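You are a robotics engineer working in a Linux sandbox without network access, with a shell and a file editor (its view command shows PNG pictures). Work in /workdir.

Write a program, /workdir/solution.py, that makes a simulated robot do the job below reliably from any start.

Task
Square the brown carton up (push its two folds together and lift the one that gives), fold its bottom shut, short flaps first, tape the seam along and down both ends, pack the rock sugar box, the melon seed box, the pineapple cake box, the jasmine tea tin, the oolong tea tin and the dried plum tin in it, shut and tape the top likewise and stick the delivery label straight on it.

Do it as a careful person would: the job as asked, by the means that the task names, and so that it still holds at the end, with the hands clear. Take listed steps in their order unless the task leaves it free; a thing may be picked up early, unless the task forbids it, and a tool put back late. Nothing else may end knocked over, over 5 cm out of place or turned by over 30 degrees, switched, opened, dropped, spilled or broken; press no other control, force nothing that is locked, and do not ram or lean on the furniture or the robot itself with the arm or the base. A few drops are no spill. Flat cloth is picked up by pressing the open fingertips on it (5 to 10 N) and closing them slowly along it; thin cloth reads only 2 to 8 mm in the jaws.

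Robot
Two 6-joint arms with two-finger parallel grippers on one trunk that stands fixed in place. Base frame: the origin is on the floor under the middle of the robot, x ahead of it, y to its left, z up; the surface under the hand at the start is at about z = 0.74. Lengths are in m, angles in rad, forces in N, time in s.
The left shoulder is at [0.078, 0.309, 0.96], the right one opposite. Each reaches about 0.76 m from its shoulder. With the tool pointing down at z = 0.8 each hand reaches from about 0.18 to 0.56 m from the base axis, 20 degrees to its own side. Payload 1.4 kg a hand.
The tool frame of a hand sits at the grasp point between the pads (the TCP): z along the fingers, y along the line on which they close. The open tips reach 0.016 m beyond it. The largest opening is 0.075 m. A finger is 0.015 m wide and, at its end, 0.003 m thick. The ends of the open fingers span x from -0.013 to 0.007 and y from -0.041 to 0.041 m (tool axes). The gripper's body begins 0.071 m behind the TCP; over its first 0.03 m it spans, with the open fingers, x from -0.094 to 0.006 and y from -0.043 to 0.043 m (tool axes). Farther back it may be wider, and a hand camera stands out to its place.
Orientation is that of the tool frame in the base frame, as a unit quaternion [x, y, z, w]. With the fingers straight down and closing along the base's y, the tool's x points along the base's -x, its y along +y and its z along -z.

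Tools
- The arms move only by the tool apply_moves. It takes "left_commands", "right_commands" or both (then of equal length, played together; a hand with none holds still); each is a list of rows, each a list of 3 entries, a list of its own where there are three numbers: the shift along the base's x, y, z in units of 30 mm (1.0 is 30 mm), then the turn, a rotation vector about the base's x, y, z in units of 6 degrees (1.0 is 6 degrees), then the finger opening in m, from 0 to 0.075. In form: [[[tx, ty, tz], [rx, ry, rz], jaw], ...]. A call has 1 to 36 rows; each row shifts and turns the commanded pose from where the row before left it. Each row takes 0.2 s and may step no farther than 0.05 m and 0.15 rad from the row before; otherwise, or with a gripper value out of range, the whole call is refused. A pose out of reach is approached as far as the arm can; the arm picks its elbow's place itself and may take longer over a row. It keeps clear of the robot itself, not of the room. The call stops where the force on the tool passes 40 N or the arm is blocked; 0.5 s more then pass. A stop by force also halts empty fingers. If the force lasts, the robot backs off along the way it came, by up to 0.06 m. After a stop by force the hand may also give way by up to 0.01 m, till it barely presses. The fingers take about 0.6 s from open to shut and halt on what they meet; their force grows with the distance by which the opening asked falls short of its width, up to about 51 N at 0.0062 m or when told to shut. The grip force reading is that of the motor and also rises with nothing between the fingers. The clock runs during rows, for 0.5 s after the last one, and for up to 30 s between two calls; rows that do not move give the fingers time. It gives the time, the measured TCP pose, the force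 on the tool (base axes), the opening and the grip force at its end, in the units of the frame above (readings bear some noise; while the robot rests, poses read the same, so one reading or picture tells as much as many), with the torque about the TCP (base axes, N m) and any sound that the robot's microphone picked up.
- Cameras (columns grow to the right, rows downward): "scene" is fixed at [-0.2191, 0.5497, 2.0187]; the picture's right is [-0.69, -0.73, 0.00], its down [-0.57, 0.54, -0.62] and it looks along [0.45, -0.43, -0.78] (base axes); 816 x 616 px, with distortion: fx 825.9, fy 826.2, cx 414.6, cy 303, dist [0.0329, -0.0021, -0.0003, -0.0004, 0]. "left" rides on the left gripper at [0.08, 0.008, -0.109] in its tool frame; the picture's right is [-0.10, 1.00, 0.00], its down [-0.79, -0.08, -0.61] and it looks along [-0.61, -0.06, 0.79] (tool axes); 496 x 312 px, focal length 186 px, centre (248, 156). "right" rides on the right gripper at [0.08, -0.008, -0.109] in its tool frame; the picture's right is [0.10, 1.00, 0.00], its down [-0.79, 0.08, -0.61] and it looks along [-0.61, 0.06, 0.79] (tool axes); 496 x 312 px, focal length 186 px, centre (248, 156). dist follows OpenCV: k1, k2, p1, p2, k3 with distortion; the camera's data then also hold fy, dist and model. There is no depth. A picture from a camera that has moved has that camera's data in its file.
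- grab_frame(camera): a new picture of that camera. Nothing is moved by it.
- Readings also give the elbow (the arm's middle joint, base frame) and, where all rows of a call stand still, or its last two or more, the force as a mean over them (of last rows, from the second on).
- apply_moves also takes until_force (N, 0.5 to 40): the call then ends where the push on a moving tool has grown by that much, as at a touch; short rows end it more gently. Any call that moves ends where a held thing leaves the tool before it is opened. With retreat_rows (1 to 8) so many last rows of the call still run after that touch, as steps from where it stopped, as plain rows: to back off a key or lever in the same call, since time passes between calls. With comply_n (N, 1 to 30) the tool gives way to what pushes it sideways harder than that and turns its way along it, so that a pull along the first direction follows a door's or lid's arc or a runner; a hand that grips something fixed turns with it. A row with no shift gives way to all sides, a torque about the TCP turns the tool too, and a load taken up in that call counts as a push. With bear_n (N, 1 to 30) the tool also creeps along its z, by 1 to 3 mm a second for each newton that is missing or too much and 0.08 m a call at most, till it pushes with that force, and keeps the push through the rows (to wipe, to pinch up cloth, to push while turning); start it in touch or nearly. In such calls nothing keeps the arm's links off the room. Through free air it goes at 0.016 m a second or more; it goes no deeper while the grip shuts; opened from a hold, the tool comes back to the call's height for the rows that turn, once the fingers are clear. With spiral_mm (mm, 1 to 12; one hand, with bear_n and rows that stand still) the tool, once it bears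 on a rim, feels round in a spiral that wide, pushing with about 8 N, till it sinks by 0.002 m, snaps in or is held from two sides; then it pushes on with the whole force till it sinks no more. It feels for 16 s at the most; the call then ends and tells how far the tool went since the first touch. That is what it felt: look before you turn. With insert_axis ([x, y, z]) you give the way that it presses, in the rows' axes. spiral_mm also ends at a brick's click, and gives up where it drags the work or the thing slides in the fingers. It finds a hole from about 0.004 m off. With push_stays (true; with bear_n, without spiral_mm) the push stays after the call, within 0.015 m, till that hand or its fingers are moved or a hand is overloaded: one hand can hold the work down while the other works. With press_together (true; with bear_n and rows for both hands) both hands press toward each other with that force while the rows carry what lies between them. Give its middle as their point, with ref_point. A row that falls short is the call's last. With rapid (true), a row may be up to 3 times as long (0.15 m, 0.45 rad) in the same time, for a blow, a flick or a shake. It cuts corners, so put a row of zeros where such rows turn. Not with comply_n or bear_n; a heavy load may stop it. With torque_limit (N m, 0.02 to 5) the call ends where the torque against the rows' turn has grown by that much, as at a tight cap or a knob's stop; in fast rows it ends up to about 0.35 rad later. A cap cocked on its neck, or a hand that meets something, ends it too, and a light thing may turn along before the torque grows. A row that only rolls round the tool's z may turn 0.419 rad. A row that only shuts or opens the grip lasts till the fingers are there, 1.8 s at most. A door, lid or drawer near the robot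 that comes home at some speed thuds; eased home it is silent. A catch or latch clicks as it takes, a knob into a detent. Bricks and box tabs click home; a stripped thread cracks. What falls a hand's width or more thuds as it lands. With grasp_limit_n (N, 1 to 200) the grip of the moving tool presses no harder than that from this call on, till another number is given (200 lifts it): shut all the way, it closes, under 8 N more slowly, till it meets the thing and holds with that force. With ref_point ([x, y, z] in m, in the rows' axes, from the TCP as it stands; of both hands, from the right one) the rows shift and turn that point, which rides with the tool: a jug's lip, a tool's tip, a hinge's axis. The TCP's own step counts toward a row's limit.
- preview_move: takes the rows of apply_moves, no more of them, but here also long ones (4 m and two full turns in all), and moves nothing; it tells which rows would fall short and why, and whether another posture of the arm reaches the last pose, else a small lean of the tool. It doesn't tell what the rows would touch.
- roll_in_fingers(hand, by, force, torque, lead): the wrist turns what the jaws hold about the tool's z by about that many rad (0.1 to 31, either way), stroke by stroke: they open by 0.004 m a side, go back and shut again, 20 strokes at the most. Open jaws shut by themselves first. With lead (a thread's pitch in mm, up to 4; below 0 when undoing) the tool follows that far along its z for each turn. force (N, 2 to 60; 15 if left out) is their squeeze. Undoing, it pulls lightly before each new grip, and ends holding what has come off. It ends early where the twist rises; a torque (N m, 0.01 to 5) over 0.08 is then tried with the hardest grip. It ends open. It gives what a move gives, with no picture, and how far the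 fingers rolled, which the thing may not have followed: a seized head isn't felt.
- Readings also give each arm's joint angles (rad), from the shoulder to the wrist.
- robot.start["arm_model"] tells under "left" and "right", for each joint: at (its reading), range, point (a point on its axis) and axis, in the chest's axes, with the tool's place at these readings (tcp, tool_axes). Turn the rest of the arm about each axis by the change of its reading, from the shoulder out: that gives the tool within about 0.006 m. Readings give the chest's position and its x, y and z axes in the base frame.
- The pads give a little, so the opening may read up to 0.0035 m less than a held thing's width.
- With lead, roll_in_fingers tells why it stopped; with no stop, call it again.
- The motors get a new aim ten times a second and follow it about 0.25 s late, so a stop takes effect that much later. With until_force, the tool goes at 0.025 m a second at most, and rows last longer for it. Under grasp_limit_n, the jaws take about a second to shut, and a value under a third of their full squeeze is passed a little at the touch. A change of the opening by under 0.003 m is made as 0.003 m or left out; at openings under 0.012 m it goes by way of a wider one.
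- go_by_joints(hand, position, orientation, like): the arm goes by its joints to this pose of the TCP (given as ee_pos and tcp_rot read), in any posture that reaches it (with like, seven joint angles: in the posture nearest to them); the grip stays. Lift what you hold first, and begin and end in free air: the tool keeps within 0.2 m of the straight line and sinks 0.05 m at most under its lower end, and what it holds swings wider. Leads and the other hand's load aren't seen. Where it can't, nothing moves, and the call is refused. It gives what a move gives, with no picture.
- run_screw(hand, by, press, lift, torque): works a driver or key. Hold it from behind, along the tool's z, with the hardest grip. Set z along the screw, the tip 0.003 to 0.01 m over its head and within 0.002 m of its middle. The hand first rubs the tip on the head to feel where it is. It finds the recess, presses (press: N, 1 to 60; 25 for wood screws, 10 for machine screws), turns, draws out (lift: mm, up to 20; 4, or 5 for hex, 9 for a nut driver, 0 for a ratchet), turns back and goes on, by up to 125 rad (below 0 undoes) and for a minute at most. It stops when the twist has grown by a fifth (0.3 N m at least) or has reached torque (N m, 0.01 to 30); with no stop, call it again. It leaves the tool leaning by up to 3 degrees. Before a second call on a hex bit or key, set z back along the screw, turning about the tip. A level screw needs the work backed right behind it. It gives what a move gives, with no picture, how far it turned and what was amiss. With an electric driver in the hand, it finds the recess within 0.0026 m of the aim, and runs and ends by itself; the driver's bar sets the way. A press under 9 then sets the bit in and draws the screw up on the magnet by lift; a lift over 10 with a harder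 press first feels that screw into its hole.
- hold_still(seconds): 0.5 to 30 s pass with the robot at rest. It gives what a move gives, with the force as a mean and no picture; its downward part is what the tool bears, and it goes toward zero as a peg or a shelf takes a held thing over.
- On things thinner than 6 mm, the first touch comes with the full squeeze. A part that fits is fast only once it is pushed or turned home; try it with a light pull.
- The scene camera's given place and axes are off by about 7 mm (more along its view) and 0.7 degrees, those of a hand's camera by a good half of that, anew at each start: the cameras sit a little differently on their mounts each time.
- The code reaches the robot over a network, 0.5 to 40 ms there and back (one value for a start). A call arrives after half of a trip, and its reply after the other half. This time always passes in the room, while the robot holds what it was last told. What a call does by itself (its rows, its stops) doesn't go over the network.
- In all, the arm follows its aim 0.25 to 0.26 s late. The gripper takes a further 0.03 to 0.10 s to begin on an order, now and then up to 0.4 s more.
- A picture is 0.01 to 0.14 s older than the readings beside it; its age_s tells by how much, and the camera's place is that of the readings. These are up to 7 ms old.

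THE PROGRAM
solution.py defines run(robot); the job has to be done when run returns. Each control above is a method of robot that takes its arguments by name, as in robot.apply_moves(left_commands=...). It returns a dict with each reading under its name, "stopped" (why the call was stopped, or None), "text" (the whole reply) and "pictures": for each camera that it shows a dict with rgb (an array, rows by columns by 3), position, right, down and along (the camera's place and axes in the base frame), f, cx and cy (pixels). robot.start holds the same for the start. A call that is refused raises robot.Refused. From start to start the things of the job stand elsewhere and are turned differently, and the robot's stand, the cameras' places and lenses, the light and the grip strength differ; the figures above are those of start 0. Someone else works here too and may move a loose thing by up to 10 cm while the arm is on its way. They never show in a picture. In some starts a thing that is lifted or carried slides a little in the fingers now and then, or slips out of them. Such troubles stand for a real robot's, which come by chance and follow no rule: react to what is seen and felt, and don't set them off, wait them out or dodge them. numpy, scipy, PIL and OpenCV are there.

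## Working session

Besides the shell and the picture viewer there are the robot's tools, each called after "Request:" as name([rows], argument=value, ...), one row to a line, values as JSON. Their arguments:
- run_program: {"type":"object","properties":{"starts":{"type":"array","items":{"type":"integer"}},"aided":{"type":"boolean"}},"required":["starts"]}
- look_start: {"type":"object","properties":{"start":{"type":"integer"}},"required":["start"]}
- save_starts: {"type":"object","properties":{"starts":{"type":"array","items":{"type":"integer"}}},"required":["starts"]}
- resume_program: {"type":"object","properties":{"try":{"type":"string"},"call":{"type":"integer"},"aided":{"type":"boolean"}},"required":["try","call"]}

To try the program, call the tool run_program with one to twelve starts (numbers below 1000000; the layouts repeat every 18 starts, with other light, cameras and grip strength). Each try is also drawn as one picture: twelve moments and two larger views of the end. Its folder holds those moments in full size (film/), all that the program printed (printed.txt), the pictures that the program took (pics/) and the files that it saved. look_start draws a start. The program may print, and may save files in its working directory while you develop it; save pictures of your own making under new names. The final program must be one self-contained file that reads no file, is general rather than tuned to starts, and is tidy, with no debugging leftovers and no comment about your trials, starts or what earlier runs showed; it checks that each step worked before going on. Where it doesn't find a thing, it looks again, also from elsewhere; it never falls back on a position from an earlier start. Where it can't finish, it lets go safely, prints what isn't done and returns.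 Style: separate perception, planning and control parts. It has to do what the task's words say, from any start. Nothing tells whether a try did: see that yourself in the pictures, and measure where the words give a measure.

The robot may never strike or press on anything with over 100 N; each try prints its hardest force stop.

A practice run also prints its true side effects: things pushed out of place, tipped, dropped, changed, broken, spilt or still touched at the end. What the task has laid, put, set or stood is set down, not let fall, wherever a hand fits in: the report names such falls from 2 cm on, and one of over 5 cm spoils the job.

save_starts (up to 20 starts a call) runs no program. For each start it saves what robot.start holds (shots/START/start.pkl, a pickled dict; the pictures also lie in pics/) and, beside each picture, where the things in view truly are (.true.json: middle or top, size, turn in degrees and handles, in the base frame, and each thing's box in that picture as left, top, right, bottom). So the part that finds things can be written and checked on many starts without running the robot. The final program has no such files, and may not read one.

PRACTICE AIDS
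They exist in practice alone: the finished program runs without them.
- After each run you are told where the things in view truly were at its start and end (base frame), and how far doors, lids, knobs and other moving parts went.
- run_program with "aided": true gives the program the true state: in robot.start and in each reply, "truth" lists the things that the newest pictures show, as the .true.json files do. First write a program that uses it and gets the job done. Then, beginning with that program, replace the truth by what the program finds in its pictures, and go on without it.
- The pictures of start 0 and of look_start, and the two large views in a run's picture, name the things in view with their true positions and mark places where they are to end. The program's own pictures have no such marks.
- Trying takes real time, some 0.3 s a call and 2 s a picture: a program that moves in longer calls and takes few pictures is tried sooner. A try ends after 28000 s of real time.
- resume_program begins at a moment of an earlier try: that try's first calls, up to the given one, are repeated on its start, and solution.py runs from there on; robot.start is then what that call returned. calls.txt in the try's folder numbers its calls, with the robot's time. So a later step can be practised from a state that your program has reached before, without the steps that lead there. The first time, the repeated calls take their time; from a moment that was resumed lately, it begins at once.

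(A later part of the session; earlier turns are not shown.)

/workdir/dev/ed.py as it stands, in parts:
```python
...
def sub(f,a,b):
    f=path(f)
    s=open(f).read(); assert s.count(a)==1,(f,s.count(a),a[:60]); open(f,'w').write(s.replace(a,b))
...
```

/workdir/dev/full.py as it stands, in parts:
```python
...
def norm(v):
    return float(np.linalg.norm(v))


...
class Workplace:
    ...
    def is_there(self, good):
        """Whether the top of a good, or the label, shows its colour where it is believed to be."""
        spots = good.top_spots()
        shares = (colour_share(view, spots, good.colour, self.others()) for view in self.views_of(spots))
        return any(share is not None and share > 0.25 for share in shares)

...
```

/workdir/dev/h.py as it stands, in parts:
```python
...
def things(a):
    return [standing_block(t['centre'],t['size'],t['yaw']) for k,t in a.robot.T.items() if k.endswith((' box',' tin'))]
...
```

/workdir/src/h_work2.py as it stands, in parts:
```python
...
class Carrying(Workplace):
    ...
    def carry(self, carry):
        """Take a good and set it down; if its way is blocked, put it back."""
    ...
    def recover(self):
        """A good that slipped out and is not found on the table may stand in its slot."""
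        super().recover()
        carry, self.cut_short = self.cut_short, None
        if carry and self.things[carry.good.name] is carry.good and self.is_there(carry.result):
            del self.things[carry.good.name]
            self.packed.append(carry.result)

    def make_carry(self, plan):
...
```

View /workdir/v/a.png

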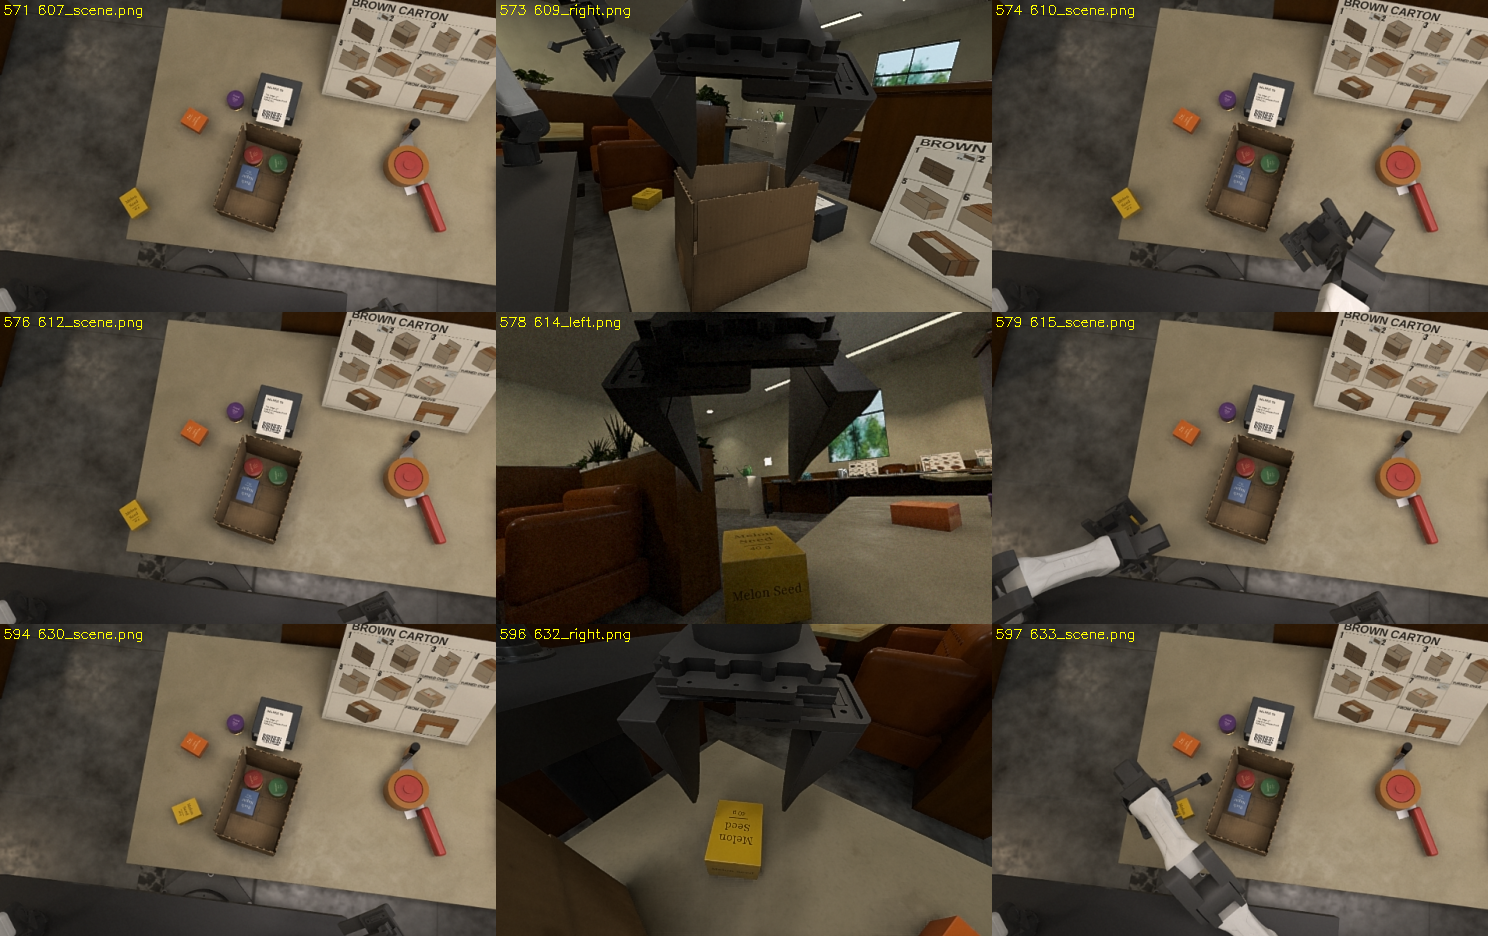

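```bash
cd /workdir && cat src/g_control.py | sed -n 1,260p; grep -n "slack" src/f0_plan.py
```

```text
# ======================================================================================
# Control
# ======================================================================================

FULL_GRIP = 200     # this limit lifts the limit on the grip
LEAST_AIMS = JOINT_MIN + vec(0.01, 0.01, 0.3, 0.01, 0.01, 0.01)     # the elbow is never quite stretched


class Slipped(Trouble):
    """A held thing has left the fingers."""


class FellShort(Trouble):
    """An arm could not take a pose that it was told to."""


class Blocked(Trouble):
    """An arm has stayed too far behind its command."""


class Arms:
    """Moves the two arms through waypoints and keeps the newest readings."""

    def __init__(self, robot):
        self.robot = robot
        self.reply = robot.start
        self.arm = {hand: Arm(hand) for hand in SIDE}
        self.load = {hand: None for hand in SIDE}
        self.command = {hand: (*self.read_pose(hand), self.width(hand)) for hand in SIDE}
        self.grip_limit = dict.fromkeys(SIDE, FULL_GRIP)
        self.sounds = []

    # ---- readings

    def read_pose(self, hand):
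        return vec(*self.reply[hand + '_ee_pos']), Rotation.from_quat(self.reply[hand + '_tcp_rot']).as_matrix()

    def pose(self, hand):
        return self.arm[hand].pose(self.joints(hand))

    def joints(self, hand):
        return np.delete(vec(*self.reply[hand + '_joint angles']), 2)

    def width(self, hand):
        return self.reply[hand + '_width']

    def balls(self, hand):
        return self.arm[hand].balls(self.joints(hand), self.width(hand), self.load[hand])

    def here(self, hand, **changes):
        return replace(Waypoint(*self.pose(hand), self.command[hand][2]), **changes)

    def picture(self, camera):
        reply = self.robot.grab_frame(camera=camera)
        self.reply = {**self.reply, **reply}
        return reply['pictures'][camera]

    def heard(self, sound):
        """Whether this sound came since the last time of asking."""
        found = any(sound in line for line in self.sounds)
        self.sounds = [line for line in self.sounds if sound not in line]
        return found

    # ---- rows

    def _call(self, method, **arguments):
        try:
            self.reply = getattr(self.robot, method)(**arguments)
        except self.robot.Refused as refusal:
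            raise Trouble(f'move refused: {refusal}') from None
        self.sounds += [line for line in self.reply['text'].split('\n') if 'heard' in line]
        return self.reply

    def _play(self, paths):
        """Send commanded poses (p, R, jaw), one a row; the shorter path waits at its end."""
        length = max(map(len, paths.values()))
        paths = {hand: path + path[-1:] * (length - len(path)) for hand, path in paths.items()}
        for first in range(0, length, 36):
            commands = {}
            for hand, path in paths.items():
                part = [self.command[hand]] + path[first:first + 36]
                commands[hand + '_commands'] = [
                    [((b[0] - a[0]) / 0.03).tolist(), (np.degrees(to_rotvec(b[1] @ a[1].T)) / 6).tolist(),
                     float(np.clip(b[2], 0, OPEN))] for a, b in zip(part, part[1:])]
            reply = self._call('apply_moves', **commands)
            for hand, path in paths.items():
                self.command[hand] = path[min(first + 36, length) - 1]
            if reply['stopped']:
                self.command = {hand: (*self.read_pose(hand), self.command[hand][2]) for hand in SIDE}
                why = reply['stopped'].split(';')[0]
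                raise (Slipped if 'left the tool' in why else Blocked if 'was blocked' in why else Trouble)(why)
            if 'out of reach' in reply['text']:
                for hand in paths:
                    self._restart(hand)
                raise FellShort('a pose is out of reach')

    def _restart(self, hand):
        """Make the commanded pose the present one."""
        self.command[hand] = (*self.read_pose(hand), self.command[hand][2])
        with contextlib.suppress(Trouble):
            self._call('go_by_joints', hand=hand, position=self.reply[hand + '_ee_pos'],
                       orientation=self.reply[hand + '_tcp_rot'], like=self.reply[hand + '_joint angles'])

    def _command_for(self, hand, waypoint):
        q, room = self.arm[hand].aims(waypoint, self.load[hand])
        if room < -0.08:
            raise Trouble(f'a pose is out of reach of the {hand} arm')
        return (*ideal_pose(hand, np.clip(q, LEAST_AIMS, JOINT_MAX - 0.01)), waypoint.jaw)

    @staticmethod
    def _rows_needed(a, b, speed):
        return max(norm(b[0] - a[0]) / min(0.2 * speed, 0.045),
                   norm(to_rotvec(b[1] @ a[1].T)) / min(0.8 * speed, 0.135))

    # ---- moves

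    def follow(self, speed=0.1, rows=1, **chains):
        """Take one hand, or both in step, along straight lines through their waypoints."""
        last = dict(self.command)
        paths = {hand: [] for hand in chains}
        for i in range(max(map(len, chains.values()))):
            goals = {hand: self._command_for(hand, chain[min(i, len(chain) - 1)]) for hand, chain in chains.items()}
            count = max(rows, *(math.ceil(self._rows_needed(last[hand], goals[hand], speed)) for hand in chains))
            for hand, (p, R, jaw) in goals.items():
                p0, R0, _ = last[hand]
                w = to_rotvec(R @ R0.T)
                paths[hand] += [(p0 + (p - p0) * t, from_rotvec(w * t) @ R0, jaw)
                                for t in np.arange(1, count + 1) / count]
                last[hand] = (p, R, jaw)
        self._play(paths)

    def go(self, hand, *waypoints, speed=0.1, rows=1):
        self.follow(speed, rows, **{hand: waypoints})

    def by_joints(self, hand, postures, jaw, speed):
        """Move through joint postures, evenly in the joints between them."""
        path, last = [], self.command[hand]
        for a, b in zip(postures, postures[1:]):
            t = 0.0
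            while t < 1:
                step = 1 - t
                while True:
                    command = self._command_for(hand, Waypoint(*self.arm[hand].pose(a + (b - a) * (t + step)), jaw))
                    rows = max(self._rows_needed(last, command, speed), np.abs(b - a).max() * step / 0.17)
                    if rows <= 1 or step < 1e-3:
                        break
                    step *= 0.8
                path.append(command)
                last, t = command, t + step + 1e-9
        self._play({hand: path})

    def settle(self, goals, level=False):
        """Take out what friction leaves of the hands' errors; hands that slide a thing keep their pressure on it."""
        for _ in range(3 + level):
            shifts = {hand: goal.p - self.pose(hand)[0] for hand, goal in goals.items()}
            spins = {hand: to_rotvec(goal.R @ self.pose(hand)[1].T) for hand, goal in goals.items()}
            if level:
                spread = unit(goals[LEFT].p - goals[RIGHT].p) if len(goals) == 2 else NONE
                squeeze = sum(SIDE[hand] * shifts[hand] for hand in goals) @ spread / 2 * spread
                shifts = {hand: at_height(shifts[hand] - SIDE[hand] * squeeze, 0) for hand in goals}
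                spins = {hand: spins[hand] * Z * (len(goals) == 1) for hand in goals}
            shift, spin = (max(map(norm, errors.values())) for errors in (shifts, spins))
            if shift < 0.002 + 0.001 * level and spin < 0.02 or shift > 0.03 or spin > 0.13:
                return
            commands = {hand: [(p + 0.8 * shifts[hand], from_rotvec(0.8 * spins[hand]) @ R, jaw)]
                        for hand, (p, R, jaw) in self.command.items() if hand in goals}
            for hand, ((p, R, _),) in commands.items():
                q = ideal_joints(hand, p, R)[0]
                if (q < LEAST_AIMS).any() or (q > JOINT_MAX).any():
                    return
            self._play(commands)

    def limit_grip(self, hand, force=FULL_GRIP):
        if force != self.grip_limit[hand]:
            self._call('apply_moves', grasp_limit_n=force,
                       **{hand + '_commands': [[[0, 0, 0], [0, 0, 0], self.command[hand][2]]]})
            self.grip_limit[hand] = force

    def grip(self, hand, jaw):
        """Open or shut the fingers where they are; returns the opening reached."""
        self._play({hand: [(*self.command[hand][:2], jaw)] * 3})
        return self.width(hand)

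    def relax(self, *hands):
        """Stop pushing, without moving."""
        self.follow(0.15, 2, **{hand: [self.here(hand)] for hand in hands})

    def wait(self, seconds):
        self._call('hold_still', seconds=seconds)


class Eyes:
    """Takes pictures, balances their colours and marks where the robot stands in them."""

    def __init__(self, arms):
        self.arms = arms
        self.calibration = Calibration()
        self.gains = {camera: [] for camera in (LEFT, RIGHT, SCENE)}

    def adopt(self, calibration):
        self.calibration, self.arms.arm = calibration, calibration.arm

    def shoot(self, camera):
        arms = self.arms
        shot = Shot(camera, View.of(arms.picture(camera)), None if camera == SCENE else arms.joints(camera))
        view = self.calibration.view(shot)
        for hand in SIDE:
            if hand == camera:
                view.hide_own_hand(*arms.pose(hand), arms.width(hand))
            else:
                view.hide_balls(arms.balls(hand))
        for part in (HEAD, MAST, TRUNK):
            view.hide(part.corners(), 4)
        gains = table_gains(view)
        if gains is not None and len(self.gains[camera]) < 9:
            self.gains[camera].append(gains)
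        if self.gains[camera]:
            view.rgb *= np.median(self.gains[camera], axis=0)
        return shot

    def look(self, camera):
        return self.calibration.view(self.shoot(camera))


20:    slack: float = 0.04     # the hands have to end this near to their waypoints
```

```bash
cd /workdir && cat src/f3_tape.py; tail -42 runs/140_start165/log.txt | cut -c1-220; cat runs/140_start165/printed.txt | cut -c1-300
```

```text
# ======================================================================================
# Planning: the tape gun
# ======================================================================================

GUN_WEIGHT, GUN_BALANCE = 4.3, vec(0.03, 0.005, 0)
GUN_BALLS = np.array([[*(GUN_ROLL + 0.026 * heading(a)), 0.03] for a in range(0, 360, 60)]
                     + [[u, -0.0185, 0, 0.016] for u in (-0.14, -0.115, -0.09)]
                     + [[0.105, -0.02, 0, 0.029], [0.128, -0.037, 0, 0.026]])
ROLLER_RADIUS, HANDLE_WIDTH = 0.011, (0.015, 0.026)


@dataclass
class GunGrip:
    """How the right hand holds the gun: the pose of the tool in the gun's frame."""
    p: np.ndarray
    R: np.ndarray

    def load(self):
        return Load(GUN_WEIGHT, (GUN_BALANCE - self.p) @ self.R,
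                    np.column_stack([(GUN_BALLS[:, :3] - self.p) @ self.R, GUN_BALLS[:, 3]]))

    def waypoint(self, p, R, **details):
        """The hand's waypoint for a pose of the gun."""
        return Waypoint(p + R @ self.p, R @ self.R, **details)

    def rolling(self, roller, onward, rise, force=NONE):
        """Waypoint for the roller's place, the level way that it goes and the handle's angle above that way."""
        head, side = -cos(rise) * onward - sin(rise) * Z, np.cross(Z, onward)
        R = np.column_stack([head, np.cross(side, head), side])
        return self.waypoint(roller - R @ GUN_ROLLER, R, force=force, point=roller)


# For taping, the hand's camera has to be on the side of the gun's head.
TAPING_GRIP = GunGrip(vec(-0.046, -0.0185, -0.008), aim(180, 100))


def taking_gun(gun):
    """Ways to grip the gun for taping; the jaws may turn it a little as they shut."""
    for spin in (0, 6, 12):
        grasp = TAPING_GRIP.waypoint(*gun.pose(), jaw=0.06)
        after = replace(gun, yaw=gun.yaw + spin,
                        place=at_height(grasp.p + turn(Z, spin) @ (gun.place - grasp.p), TABLE))
        grasp = riding(grasp, gun, after)
        yield [reach(RIGHT, grasp.shifted(0.085 * Z)), move(RIGHT, grasp.shifted(0.012 * Z), exact=True),
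               move(RIGHT, grasp, speed=0.03, exact=True),
               move(RIGHT, replace(grasp, jaw=0), rows=5, width=HANDLE_WIDTH, after=after)]


def pinch_gun(grasp, width):
    return [reach(RIGHT, grasp.shifted(0.08 * Z)), move(RIGHT, grasp, exact=True),
            move(RIGHT, replace(grasp, jaw=0), rows=8, width=width)]


def pinch_handle(gun, grasp, lean=0):
    return pinch_gun(grasp, (HANDLE_WIDTH[0], (0.035 if gun.on_edge() else HANDLE_WIDTH[1]) + abs(lean) / 2000))


def pinched_slide(gun, goal, grasp):
    """The legs that slide the pinched gun to a goal and leave it there."""
    end, lift = riding(grasp, gun, goal), (2.5 if gun.on_edge() else 1) * Z
    return [move(RIGHT, *(replace(riding(grasp, gun, g), jaw=0, force=lift) for g in between(gun, goal)),
                 speed=0.05, rows=2, exact=True, after=goal),
            release(RIGHT, end), move(RIGHT, end.shifted(0.08 * Z))]


def nudging_gun(gun, goal):
    """Ways to slide the gun over the table by its handle. To get farther out, the hand leans over."""
    holds = ((60, -0.058), (46, -0.055), (75, -0.085), (60, -0.125),
             (90, -0.125), (105, -0.135), (125, -0.135), (140, -0.11))
    for lean, (pitch, hold), flip in itertools.product((0, 15, -15, 30, -30), holds, (0, 180)):
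        R = turn(Z, gun.yaw) @ turn(X, -lean) @ aim(0, pitch, flip)
        grasp = Waypoint(gun.handle(hold) + abs(lean) / 7000 * Z, R, 0.07 if gun.on_edge() else 0.05)
        yield pinch_handle(gun, grasp, lean) + pinched_slide(gun, goal, grasp)


def in_plane(point, yaw, pitch, flip):
    """Tool frame that closes across a yaw, and otherwise points away from the right arm's base at about a pitch."""
    way = outward(RIGHT, point, pitch)[:, 2]
    return aim(yaw, math.degrees(math.atan2(-way[2], way @ heading(yaw))), flip)


def tipping_gun(gun):
    """Ways to tip the gun from its edge toward its plate, until it goes on by itself."""
    (p, R), side = gun.pose(), -np.sign(sin(gun.roll))
    foot, left = gun.place - 0.025 * side * heading(gun.yaw + 90), abs(wrap(gun.roll))
    flat = turn(heading(gun.yaw), side * left)
    after = Gun(at_height(foot + flat @ (p - foot), TABLE), azimuth(flat @ R[:, 0]))
    for rest, hold, pitch, flip in itertools.product((35, 50), (-0.065, -0.095, -0.125), (60, 80, 40), (0, 180)):
        grasp = Waypoint(gun.handle(hold), in_plane(gun.handle(hold), gun.yaw, pitch, flip), 0.07)
        way = [grasp.turned(turn(heading(gun.yaw), side * angle), foot)
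               for angle in np.linspace(0, max(left - rest, 10), 6)]
        out = way[-1].shifted(-0.06 * way[-1].R[:, 2])
        yield [*pinch_handle(gun, grasp),
               move(RIGHT, *(replace(w, jaw=0, force=Z) for w in way), speed=0.06, rows=2, after=after,
                    swept=blocks_of([after])),
               release(RIGHT, way[-1]), move(RIGHT, out, out.shifted(0.04 * Z), speed=0.04)]


def flipping_gun(gun, after):
    """Ways to turn the gun over. It is lifted by the handle's end, which pivots in the fingers, until it hangs;
    then it is swung past the upright and laid back."""
    def arc(g, hold):
        head = g.place + g.pose()[1] @ GUN_ROLLER + GUN_LEVEL * Z
        points = [head + turn(heading(g.yaw + 90), angle) @ (g.handle(hold) - head) for angle in range(0, 76, 15)]
        return [*points, at_height(points[-1], TABLE + 0.29)]

    def waypoint(point, yaw, pitch, flip, swing=0.0):
        return Waypoint(point, turn(heading(yaw + 90), swing) @ in_plane(point, yaw, pitch, flip), 0, 2 * Z)

    rising, sinking, spin = arc(gun, -0.1), arc(after, -0.112)[::-1], wrap(after.yaw + 180 - gun.yaw)
    for by, pitch, flip in itertools.product((spin, spin - math.copysign(360, spin)), (75, 60, 90, 45), (0, 180)):
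        up = [waypoint(p, gun.yaw, angle, flip) for p, angle in zip(rising, np.linspace(pitch, 72, 7))]
        way = np.linspace([*rising[-1], gun.yaw], [*sinking[0] - 0.06 * heading(after.yaw), gun.yaw + by],
                          4 + int(abs(by) / 25))
        over = [waypoint(place[:3], place[3], 72, flip) for place in way]
        down = [waypoint(p, gun.yaw + by, 72, flip, swing) for p, swing in zip(sinking, (38, 38, 34, 26, 18, 10, 5))]
        hanging = [standing_block(at_height(place[:3], TABLE), (0.15, 0.12, 0.25), place[3]) for place in way[1:]]
        first, last = (replace(w, jaw=0.05, force=NONE) for w in (up[0], down[-1]))
        yield [*pinch_handle(gun, first),
               move(RIGHT, *up, *over, *down, speed=0.07, rows=2, after=after, swept=hanging + blocks_of([after])),
               move(RIGHT, replace(last, jaw=0), rows=3), release(RIGHT, last), move(RIGHT, last.shifted(0.08 * Z))]


def wheeling_gun(gun, goal):
    """Ways to slide the gun on its edge by the two sides of its roll."""
    point = gun.solids()[0].middle + 0.025 * Z
    for pitch, flip in itertools.product((60, 50, 75, 40), (0, 180)):
        grasp = Waypoint(point, in_plane(point, gun.yaw, pitch, flip), OPEN)
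        yield pinch_gun(grasp, (0.04, 0.068)) + pinched_slide(gun, goal, grasp)


def drawing_gun(gun, goal):
    """Ways to draw the gun over the table, without turning it, by a fingertip that bears on the middle of its roll."""
    for pitch, swing in itertools.product((62, GRIPPING_PITCH), (0, 25, -25)):
        def at(g, bear=0.0, up=0.0, drag=0.0):
            point = g.solids()[0].middle + (GUN_LEVEL + up) * Z
            return replace(pressing(point, turn(Z, swing) @ outward(RIGHT, point, pitch), 0),
                           force=drag * unit(goal.place - gun.place) - bear * Z)

        yield [reach(RIGHT, at(gun, up=0.07)), move(RIGHT, at(gun, up=0.01), exact=True),
               move(RIGHT, at(gun, 9), rows=3),
               move(RIGHT, *(at(g, 9, drag=5.5) for g in between(gun, goal)), speed=0.05, rows=2, after=goal),
               move(RIGHT, at(goal, 4), at(goal), at(goal, up=0.07), rows=3)]


def sliding_gun(planner, ways, gun, goal, enough=0.1):
    """The legs of one of the ways from gun to goal, if there is room for it; else None."""
    def room(*places):
        return min(planner.room_for(*blocks_of(places)), *(planner.table.room_at(g.place)[0] - 0.055 for g in places))

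    if room(*between(gun, goal)[1:]) < min(enough * 0.02, room(gun)):
        return None
    return planner.choose(ways(gun, goal), gun, enough, max(enough, 0.4))[0]


def gun_toward(planner, gun, goal):
    """The legs that slide the gun to a goal or, from an awkward place, a part of the way."""
    def by_handle(start):
        stops = [replace(start, place=start.place + share * (goal.place - start.place) + aside * Y,
                         yaw=start.yaw + share * wrap(goal.yaw - start.yaw))
                 for share in (0.7, 0.4, 0.2) for aside in (0, 0.05, 0.1, -0.06)]
        return first_of(sliding_gun(planner, nudging_gun, start, stop) for stop in [moved_to(start, goal), *stops])

    def by_roll():
        ways = wheeling_gun if gun.on_edge() else drawing_gun
        stops = [replace(gun, place=vec(x, y, TABLE)) for x in np.arange(0.32, 0.6, 0.04)
                 for y in np.arange(-0.56, -0.3, 0.04)]
        for stop in sorted(stops, key=lambda g: norm(g.place - gun.place) + norm(g.place - goal.place - 0.1 * Y)):
            legs = norm(stop.place - gun.place) > 0.03 and sliding_gun(planner, ways, gun, stop)
            if legs and by_handle(stop):
                return legs
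        raise NoRoom('no way to move the tape gun')

    return by_handle(gun) or by_roll()


def gun_righting(planner, gun):
    """The legs that put a fallen gun back on its plate or, failing that, slide it toward where that can be done."""
    def roomiest(lying, x, yaw):
        return max((replace(lying, place=vec(x, y, TABLE), yaw=yaw) for y in (-0.47, -0.52, -0.42, -0.57)),
                   key=lambda place: min(0.05, planner.room_for(*blocks_of([place]))))

    def righting(place, enough):
        ways = tipping_gun(place) if gun.on_edge() else (legs for end in landings for legs in flipping_gun(place, end))
        return planner.choose((legs for legs in ways if planner.table.room_at(legs[3].after.place)[0] > 0.08),
                              place, enough, max(enough, 0.4))[0]

    landings = [roomiest(Gun(NONE, 0), 0.42, yaw) for yaw in (-10, -60, 40, -110)]
    sites = [roomiest(gun, 0.42, yaw) for yaw in sorted(range(-180, 180, 30), key=lambda yaw: abs(wrap(yaw - gun.yaw)))]
    legs = righting(gun, 0.05)
    for site in sites:
        with contextlib.suppress(NoRoom):
            legs = legs or righting(site, 0.3) and gun_toward(planner, gun, site)
    if not legs:
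        raise NoRoom('no way to right the tape gun')
    return legs


def gun_staging(planner, gun):
    """The nearest place of the gun in which it can be gripped for taping."""
    places = [replace(gun, place=gun.place + vec(x, y, 0), yaw=gun.yaw + spin) for spin in range(0, 91, 10)
              for x in np.arange(-0.12, 0.07, 0.03) for y in np.arange(-0.06, 0.1, 0.03)]
    places.sort(key=lambda place: norm(place.place - gun.place) + 0.002 * (place.yaw - gun.yaw))
    for enough in (0.4, 0.15):
        for place in places:
            if planner.choose(taking_gun(place), place, enough)[0] and (
                    place is places[0] or sliding_gun(planner, nudging_gun, gun, place, enough)):
                return gun if place is places[0] else place
    raise Trouble('no way to take the tape gun')


ROLLER_END = HALF_LENGTH + BOARD / 2 + ROLLER_RADIUS     # where the roller is when it bears on an end wall


def on_seam(carton, onward=0.0, across=0.0, up=0.0):
    """A point given from the middle of the shut flaps; onward is the way of taping, from right to left."""
    return carton.top() + 0.0008 * Z - onward * carton.along + across * carton.across + up * Z


def roller_at(carton, onward, up, rise, forward=0.0, down=0.0):
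    """Waypoint that has the gun's roller in line with the seam, and pushes with it."""
    return TAPING_GRIP.rolling(on_seam(carton, onward, 0, up), -carton.along, rise, -forward * carton.along - down * Z)


def on_flaps(carton, up, push, jaw=0.05, against=0.0):
    """Waypoint that has a left finger over each long flap, and pushes down and against the way of taping."""
    pitch = GRIPPING_PITCH - np.interp(up, [0.02, 0.09], [0, 18])
    return fingertip(on_seam(carton, 0.05, 0, up), aim(carton.yaw, pitch), against * carton.along - push * Z, jaw)


def shutting(carton):
    """The legs that press both long flaps shut; the fingers stay wide apart while the gap between the flaps is."""
    closing = [(0.005, 0), (0.005, 6)] if carton.is_shut() else [(0.04, 1, OPEN), (0.025, 6, OPEN), (0.015, 9, 0.06)]
    return [reach(LEFT, on_flaps(carton, 0.09, 0, OPEN)),
            move(LEFT, on_flaps(carton, 0.068, 0, OPEN), rows=3, exact=True),
            move(LEFT, *(on_flaps(carton, *stage) for stage in closing), on_flaps(carton, 0.005, 12),
                 rows=4, slack=0.018, after=carton.with_flaps(**SHUT))]


def taping(carton, sound=None):
    """Ways to lay the tape up the right end, along the top and down the left end, and to cut it.

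    The left hand holds the flaps shut and steadies the carton. The soft arm can't keep the roller bearing round an
    edge, so the roller is lifted over each; it feels the height of the top before it goes down the left end.
    """
    def along_top(places, rise, forward=1, down=7):
        return [roller_at(carton, onward, ROLLER_RADIUS, rise, forward, down) for onward in places]

    def at_end(beyond, up, rise, back=0.0):
        return roller_at(carton, ROLLER_END + beyond, up, rise, -back)

    up_right_end = [(-0.05, 0), (-0.05, 6), (-0.05, 6), (-0.032, 6), (-0.014, 6), (-0.002, 5), (0.008, 1)]
    beginning = [
        reach(RIGHT, roller_at(carton, -ROLLER_END - 0.035, -0.045, 100)),
        move(RIGHT, roller_at(carton, -ROLLER_END - 0.02, -0.05, 100), exact=True),
        *shutting(carton),
        both(*({LEFT: on_flaps(carton, 0.005, 12, against=max(0, push - 2.5)),
                RIGHT: roller_at(carton, -ROLLER_END, up, 100, push)} for up, push in up_right_end),
             rows=4, sound=sound),
        move(RIGHT, roller_at(carton, -ROLLER_END, 0.026, 95), rows=4, exact=True),
        move(RIGHT, roller_at(carton, -0.1, 0.025, 90), *along_top([-0.1], 85, 0), *along_top((-0.075, -0.05), 80),
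             rows=4, sound=sound),
        move(LEFT, on_flaps(carton, 0.007, 0), on_flaps(carton, 0.05, 0).shifted(-0.03 * carton.along), rows=3)]
    for swing, low in itertools.product((48, 36, 60), (30, 38)):
        def aside(push, up=0.0):
            return pressing(on_seam(carton, 0.02, 0.064, up), aim(carton.yaw - min(swing, 48), 42), push)

        def brace(push, up=0.0, against=0.0):
            spot = pressing(on_seam(carton, 0.03, 0.049, up), aim(carton.yaw - swing, GRIPPING_PITCH - 200 * up), push)
            return replace(spot, force=spot.force - against * carton.along)

        stages = [{LEFT: brace(12, 0, 0.4 * push), RIGHT: at_end(0, up, low, push)}
                  for up, push in ((-0.015, 2.5), (-0.016, 5.8), (-0.029, 5.8), (-0.044, 5.8), (-0.058, 5.8))]
        yield [
            *beginning, move(LEFT, aside(0, 0.04), aside(0), aside(7), rows=4),
            move(RIGHT, *along_top((-0.025, 0, 0.025, 0.05), 75), *along_top([0.07], 62), *along_top([0.082], 45, 0, 6),
                 rows=4, sound=sound, feels=True),
            move(RIGHT, *along_top([0.101], 45, 0.5, 5.5), at_end(-0.016, 0.018, 43), at_end(0.026, 0.022, low),
                 at_end(0.024, -0.016, low), rows=4),
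            move(LEFT, aside(0), aside(0, 0.015), brace(0, 0.015), brace(0), brace(12), rows=3),
            both(*stages[:2], rows=4, slack=0.025), both(*stages[2:], rows=4, slack=0.025, sound=sound),
            move(RIGHT, *(at_end(0, -0.058, rise, 4) for rise in (44, 50, 55, 60)), rows=4),
            both({LEFT: brace(12), RIGHT: at_end(0.025, -0.052, 52)}, rows=4),
            move(LEFT, brace(0), brace(0, 0.04).shifted(0.025 * carton.across), rows=3)]


   11 [ 537 -194  792] y-55 t90 sh90 B 92 90 90 90 T 92 86 45 50 l e[1 1 2] F[0 0 0]
   13 [ 537 -194  792] y-55 t90 sh90 B 92 90 90 90 T 92 86 45 45 l e[ 0 -1 -1] F[0 1 1]
   saw [ 410 -285  793] y-55 sh90 86 86 45 45 | true [ 537 -194  792] y-55 t90 sh90 B 92 90 90 90 T 92 86 45 45
   3 [512 -81 792] y-50 t90 sh90 B 92 90 90 90 T 92 86 45 45 l e[ 3 -5 16] F[ 3 -4 -2] r e[1 2 5] F[-6  8 -1]
   saw [ 391 -182  793] y-50 sh89 86 86 44 45 | true [511 -81 792] y-50 t90 sh90 B 92 90 90 90 T 92 86 45 45
   3 [511 -81 792] y-50 t90 sh90 B 92 90 90 90 T 92 86 45 45 r e[ 1  0 -1] F[ 3 -2  1]
   4 [511 -81 792] y-50 t90 sh90 B 92 90 90 90 T 92 90 87 88 l e[-5  3 -4] F[ -1   0 -11]
   5 [511 -81 792] y-50 t90 sh90 B 92 90 90 90 T 92 90 89 90 l e[-5  4 -6] F[  1  -1 -10] r e[-3  1 -2] F[1 0 0]
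   7 [511 -81 792] y-50 t90 sh90 B 92 90 90 90 T 91 90 90 90 r e[-1  0 -3] F[-2  0 -6]
   10 [511 -81 792] y-50 t90 sh90 B 92 90 90 90 T 91 90 90 90 r e[ 1 -3 -4] F[ 0  0 -5]
   at leg 14 of 18 [511 -80 792] y-50 t90 sh90 B 92 90 90 90 T 91 90 90 90 [-5.  7. -9.] [ 21. -29.  26.] 0.0 0.0219
Trying again: the right hand is not where it should be.
   recover at call 816 [511 -80 792] y-50 t90 sh90 B 92 90 90 90 T 91 90 90 90
   at leg 0 of 3 [511 -80 792] y-50 t90 sh90 B 92 90 90 90 T 91 90 90 90 [175. 249. 217.] 0.0
Trying again: stopped in row 36 (right hand): the held thing left the tool.
   recover at call 823 [511 -80 792] y-50 t90 sh90 B 92 90 90 90 T 91 90 90 90
   saw [ 392 -182  793] y-50 sh89 90 90 90 90 | true [511 -80 792] y-50 t90 sh90 B 92 90 90 90 T 91 90 90 90
Trying again: no way to right the tape gun.
   recover at call 849 [511 -80 792] y-50 t90 sh90 B 92 90 90 90 T 91 90 90 90
   saw [ 392 -181  793] y-49 sh89 90 90 90 90 | true [511 -80 792] y-50 t90 sh90 B 92 90 90 90 T 91 90 90 90
Trying again: no way to right the tape gun.
   recover at call 863 [511 -80 792] y-50 t90 sh90 B 92 90 90 90 T 91 90 90 90
   saw [ 392 -182  793] y-49 sh89 90 90 90 90 | true [511 -80 792] y-50 t90 sh90 B 92 90 90 90 T 91 90 90 90
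Trying again: no way to right the tape gun.
   recover at call 877 [511 -80 792] y-50 t90 sh90 B 92 90 90 90 T 91 90 90 90
   saw [ 392 -182  793] y-50 sh89 90 90 90 90 | true [511 -80 792] y-50 t90 sh90 B 92 90 90 90 T 91 90 90 90
The tape gun is not back in its place: no way to right the tape gun.
   recover at call 891 [511 -80 792] y-50 t90 sh90 B 92 90 90 90 T 91 90 90 90
   saw [ 392 -182  793] y-49 sh89 90 90 90 90 | true [511 -80 792] y-50 t90 sh90 B 92 90 90 90 T 91 90 90 90
Trying again: no way to right the tape gun.
   recover at call 923 [511 -80 792] y-50 t90 sh90 B 92 90 90 90 T 91 90 90 90
   saw [ 392 -182  793] y-49 sh89 90 90 90 90 | true [511 -80 792] y-50 t90 sh90 B 92 90 90 90 T 91 90 90 90
Trying again: no way to right the tape gun.
   recover at call 937 [511 -80 792] y-50 t90 sh90 B 92 90 90 90 T 91 90 90 90
   saw [ 392 -182  793] y-50 sh89 90 90 90 90 | true [511 -80 792] y-50 t90 sh90 B 92 90 90 90 T 91 90 90 90
Trying again: no way to right the tape gun.
   recover at call 951 [511 -80 792] y-50 t90 sh90 B 92 90 90 90 T 91 90 90 90
   saw [ 392 -182  793] y-50 sh89 90 90 90 90 | true [511 -80 792] y-50 t90 sh90 B 92 90 90 90 T 91 90 90 90
The tape gun is not back in its place: no way to right the tape gun.
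   recover at call 965 [511 -80 792] y-50 t90 sh90 B 92 90 90 90 T 91 90 90 90
   saw [ 392 -182  793] y-50 sh89 90 90 90 90 | true [511 -80 792] y-50 t90 sh90 B 92 90 90 90 T 91 90 90 90
TROUBLE in 8 no way to right the tape gun | gun_righting:2263 < right_gun:3307 < take_gun:3327 < tape:3384 call 986
TROUBLE in 8 no way to right the tape gun | gun_righting:2263 < right_gun:3307 < take_gun:3327 < tape:3384 call 986 recovered at [100, 816, 823, 849, 863, 877, 891, 923, 937, 951, 965]
```

```bash
cd /workdir/dev && python3 - <<'E'
from ed import *
sub('h_work2.py','''        """A good that slipped out and is not found on the table may stand in its slot."""
        super().recover()
        carry, self.cut_short = self.cut_short, None
        if carry and self.things[carry.good.name] is carry.good and self.is_there(carry.result):
            del self.things[carry.good.name]
            self.packed.append(carry.result)
''','''        """A good that slipped out and is not found elsewhere may stand in its slot."""
        super().recover()
        carry, self.cut_short = self.cut_short, None
        if carry:
            good = self.things[carry.good.name]
            if (good is carry.good or norm((good.place - carry.result.place)[:2]) < 0.03) and self.is_there(carry.result):
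                del self.things[good.name]
                self.packed.append(carry.result)
''')
E
cd /workdir; awk 'length>120' src/*.py; cat dev/dry.py; cat src/f0_plan.py; grep -n "short:" runs/140_start158/log.txt | head -3 | cut -c1-600
```

```text
            if (good is carry.good or norm((good.place - carry.result.place)[:2]) < 0.03) and self.is_there(carry.result):
"""run steps offline with perfect arms and eyes"""
from drv import *
def dry(w,log=None):
    a=w.arms; w.ratings=[]
    def put(h,q,jaw):
        p,M=ideal_pose(h,q); a.reply.update({h+'_ee_pos':p,h+'_tcp_rot':Rotation.from_matrix(M).as_quat(),h+'_joint angles':np.insert(q,2,0),h+'_width':jaw}); a.command[h]=(p,M,jaw)
    def follow(speed=0,rows=0,**chains):
        for h,c in chains.items():
            for x in c: a._command_for(h,x)
            put(h,a.arm[h].joints(c[-1].p,c[-1].R)[0],c[-1].jaw)
    a.follow=follow; a.by_joints=lambda h,qs,jaw,sp:put(h,qs[-1],jaw); a.settle=a.wait=lambda *x:None; a.heard=lambda s:True
    perform=w.perform
    w.perform=lambda legs,*n:perform([replace(l,width=None) for l in legs],*n); w.attempt=lambda f,*x,**k:f(*x)
    def take(c):
        w.ratings.append(c.hand[0]+' '+c.good.name.split()[0]+'>'*c.packs); a.load[c.hand]=held(c.good,c.taking[1]); a.go(c.hand,replace(c.taking[0],jaw=0)); return (0,1)
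    w.take=take
    def inspect(*g,**k): w.park(); return w.things['carton']
    w.inspect=inspect; w.find=lambda n,*x,**k:w.things[n]; w.refresh=lambda:None
    w.lies_flat=lambda:False; w.is_taped=lambda:True; w.is_there=lambda g:g.name!='label'; w.see_label=lambda:label_on(w.carton,-1); w.eyes.look=lambda c:None; full.colour_share=lambda *a:0
    m=w.manoeuvre
    def man(options,what,name='carton',floor=0.0):
        options=list(options); c=w.things[name]; r=w.planner(name).choose(options,c)[1]; w.ratings.append(f'{what}@{c.place[0]:.2f},{c.place[1]:.2f},{c.yaw:.0f}={r:.1f}'.replace('the ','').replace('0.','.')); m(options,what,name,floor)
    def grip(h,jaw,limit=None): put(h,a.joints(h),jaw); return jaw
    a.grip=grip; a.limit_grip=lambda *x:None
    w.manoeuvre=man
    return w
ALL='square_up stand_up fold_short_flaps tape turn_over pack fold_short_flaps tape put_gun_home stick_label'.split()
def load(path):
    if not path.isdigit(): return oload(path.replace('@','087_start'))
    import off; w=off.world(int(path)); w.shapes=[]; w.gun_home=w.things['gun']; return w
def play(path,steps,quiet=False):
    w=dry(load(path)); t0=time.process_time()
    try:
        for s in steps or ALL: n,*x=s.split(); t1=time.process_time(); getattr(w,n)(*x); w.ratings+=[f'{n} {time.process_time()-t1:.0f}s =0']*(time.process_time()-t1>25)
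    except Trouble as e: pickle.dump((w.things,w.packed,w.arms.load),open('/tmp/dry_'+path.split('/')[0].split('start')[-1]+'.pkl','wb')); w.ratings.append(f'TROUBLE {e} in {s} '+' < '.join(f.name for f in traceback.extract_tb(e.__traceback__)[:1:-1] if 'full' in f.filename))
    low=lambda r:'TROUBLE' in r or '=' in r and float(r.split('=')[1])<0.25
    print(path,'; '.join(r for r in w.ratings if not quiet or low(r)),f'| n {len(w.ratings)} cpu {time.process_time()-t0:.0f}',flush=True); return w
def one(s): play(str(s),[],True)
if __name__=='__main__':
    if sys.argv[1]=='all':
        import multiprocessing; multiprocessing.Pool(2).map(one,[int(x) for x in sys.argv[2:]] or range(18),1)
    else: play(sys.argv[1],sys.argv[2:])
# ======================================================================================
# Planning: manoeuvres and where to do them
# ======================================================================================

class NoRoom(Trouble):
    """There is no way to do some work."""


@dataclass
class Leg:
    """A part of a manoeuvre: waypoints by hand, for one hand or for both in step."""
    chains: dict
    speed: float = 0.08     # 0 for any free way to the waypoint
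    rows: int = 1           # at least so many to each waypoint
    exact: bool = False     # what friction leaves of the error is taken out at its end
    level: bool = False     # the same for hands that slide a thing over the table
    feels: bool = False     # it ends bearing down; the error in height that this shows is allowed for in later legs
    hold: float = 0.0       # seconds to stay at its end
    width: tuple = None     # the opening has to end between these
    slack: float = 0.04     # the hands have to end this near to their waypoints
    sound: str = None       # what has to be heard during it
    opens: bool = False     # the carton has to be seen no longer flat at its end
    after: object = None    # how the thing that is worked on stands at its end
    swept: tuple = ()       # blocks that have to be clear of the other things
    comfort: float = 1.0    # it is rated no higher than this


def reach(hand, waypoint):
    return Leg({hand: [waypoint]}, 0)


def move(hand, *waypoints, **details):
    return Leg({hand: list(waypoints)}, **details)


def both(*pairs, **details):
    return Leg({hand: [pair[hand] for pair in pairs] for hand in SIDE}, **details)


def pinch_card(hand, waypoint):
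    return move(hand, replace(waypoint, jaw=0), rows=4, width=(0.0005, 0.007))


def release(hand, waypoint, **details):
    return move(hand, waypoint, rows=3, **details)


class Planner:
    """Rates manoeuvres with a thing, given the arms, their postures and loads, and the other things."""

    def __init__(self, arms, postures, loads, blocks, table):
        self.arms, self.loads, self.blocks, self.table = arms, loads, blocks, table
        self.resting = {hand: arms[hand].balls(postures[hand], OPEN, loads[hand]) + vec(0, 0, 0, 0.02) for hand in SIDE}
        self.rim = np.vstack([block.rim() for block in blocks + ROBOT_BODY])
        self.rim = self.rim[(self.rim[:, 2] > TABLE - 0.01) & (self.rim[:, 0] < 0.85)]

    def room_for(self, *blocks, leaving=None):
        """How far blocks are from the other things. A block that they are leaving excuses what it touches already."""
        excused = np.maximum(0, 0.006 - leaving.distance(self.rim)) if leaving else 0
        return min((block.distance(self.rim) + excused).min() for block in blocks)

    def footing(self, carton):
        """How safely the carton stands there: on the table and clear of the other things."""
        hull = carton.hull()
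        middle, corners = (self.table.room_at(carton.place + share * (hull.corners() - hull.middle)).min()
                           for share in ((0.5, 0.5) if carton.lying else (0.65, 1.0)))
        return min(self.room_for(hull), middle, corners + 0.0115) / 0.025

    def rate(self, legs, thing, floor=0.0):
        """How comfortable a manoeuvre is, in joint room and clearance; the rating stops once it is under floor."""
        worst = min([leg.comfort for leg in legs] + [
            self.room_for(*leg.swept, leaving=leg.level and thing.hull()) / 0.02 for leg in legs if leg.swept])
        for leg in legs:
            for hand, chain in leg.chains.items():
                for waypoint in chain:
                    if worst < floor:
                        return worst
                    worst = min(worst, self.arms[hand].aims(waypoint, self.loads[hand])[1] / 0.3)
        balls, commanded, pushes, work = dict(self.resting), dict(self.resting), {}, blocks_of([thing])
        for leg in legs:
            later = work if leg.after is None else blocks_of([leg.after])
            spaces = {hand: Space(self.arms[hand], self.blocks + work * (leg.speed == 0), None, self.loads[hand],
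                                  work if later is work else ()) for hand in leg.chains}
            for waypoints in zip(*leg.chains.values()):
                for (hand, space), w in zip(spaces.items(), waypoints):
                    if worst < floor:
                        return worst
                    q = space.arm.joints(w.p, w.R)[0]
                    space.others, balls[hand] = balls[OTHER[hand]], space.arm.balls(q, w.jaw, space.load)
                    worst = min(worst, space.clearance(q, w.jaw, leg.speed == 0) / 0.02)
                    pushes[hand] = norm(w.force) > 4
                    is_led = pushes[hand] or space.load
                    commanded[hand] = space.arm.commanded_balls(w, space.load) if is_led else balls[hand]
                    if any(pushes.values()):
                        worst = min(worst, allowed(commanded[hand], commanded[OTHER[hand]]) / 0.012)
            work = later
        return worst

    def choose(self, options, thing, floor=0.0, enough=0.6):
        """The first way that is comfortable enough or else the best, and its rating; None if none is above floor."""
        best = None
        for legs in options:
            rating = self.rate(legs, thing, floor)
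            if rating > floor:
                best, floor = legs, rating
                if rating >= enough:
                    break
        return best, floor

    def can_slide(self, carton, floor=0.15):
        """Whether the hands can get at the carton to slide it."""
        return self.choose(shifting(carton, carton), carton, floor, floor)[0] is not None

    def way_to_work(self, carton, stations, work, least, enough, mover):
        """The places to slide the carton to, so as to bring it to the best station for some work; none if it can stay.

        Stations come with how far they are off, which counts against their comfort. work(carton) gives each manoeuvre
        that is to be done there as its options and the carton at its start. The mover is the planner for the sliding.
        """
        best, score = None, -1.0
        for off, station in [(-0.1, carton)] + (stations if mover.can_slide(carton, 0.0) else []):
            floor, rating = max(least, score + off) + 0.05, self.footing(station)
            if floor > enough:
                break
            for options, start in work(station) if rating > floor else ():
                legs, found = self.choose(options, start, floor, min(rating, enough))
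                rating = min(rating, found if legs else -1)
                if legs is None:
                    break
            if rating > floor and station is carton:
                best, score = [], rating - off
            elif rating > floor and mover.can_slide(station) and (route := mover.route(carton, station)):
                best, score = route, min(rating, enough) - off
        if best is None:
            raise NoRoom('there is no room to work on the carton')
        return best

    def route(self, carton, goal):
        """The places to slide the carton to, one after the other, to bring it to a goal; None if there is no way."""
        def rating(a, b, floor):
            return self.choose(shifting(a, moved_to(a, b)), a, floor, 0.25)[1]

        best, floor = [goal], rating(carton, goal, 0.0)
        stops = [replace(carton, place=(carton.place + goal.place) / 2 + vec(x, y, 0),
                         yaw=carton.yaw + t * (goal.yaw - carton.yaw))
                 for x in np.arange(-0.09, 0.04, 0.03) for y in np.arange(-0.09, 0.07, 0.03) for t in (0.5, 0.2, 0.8)]
        for stop in sorted(stops, key=lambda c: norm(c.place - carton.place) + norm(c.place - goal.place)):
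            if floor < 0.2 and self.footing(stop) > floor + 0.05:
                found = rating(carton, stop, floor)
                found = min(found, rating(stop, goal, floor)) if found > floor else floor
                if found > floor:
                    best, floor = [stop, goal], found
        return best if floor > 0 else None


def stations_near(carton, place, yaw, leeway):
    """Ways for the carton to stand on the table, with how far each is off a place and yaw, the nearest first."""
    stations = [replace(carton, place=vec(x, y, TABLE), yaw=yaw + spin) for x in np.arange(0.24, 0.58, 0.015)
                for y in np.arange(-0.36, 0.13, 0.015) for spin in np.arange(-leeway, leeway + 1, leeway / 4)]
    return sorted(((norm(c.place - place) + 0.003 * abs(c.yaw - yaw), c) for c in stations), key=lambda pair: pair[0])


113:   short: ['left hand out of reach, approached as far as the arm can: row 17 (row 17: the arm would meet the other arm; short by 0.011 m and 0.035 rad)']
114:   short: ['left hand out of reach, approached as far as the arm can: row 3 (row 3: the arm would meet the other arm; short by 0.013 m and 0.035 rad)']
122:   short: ['left hand out of reach, approached as far as the arm can: row 16 (row 16: the arm would meet the other arm; short by 0.011 m and 0.035 rad)']
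```

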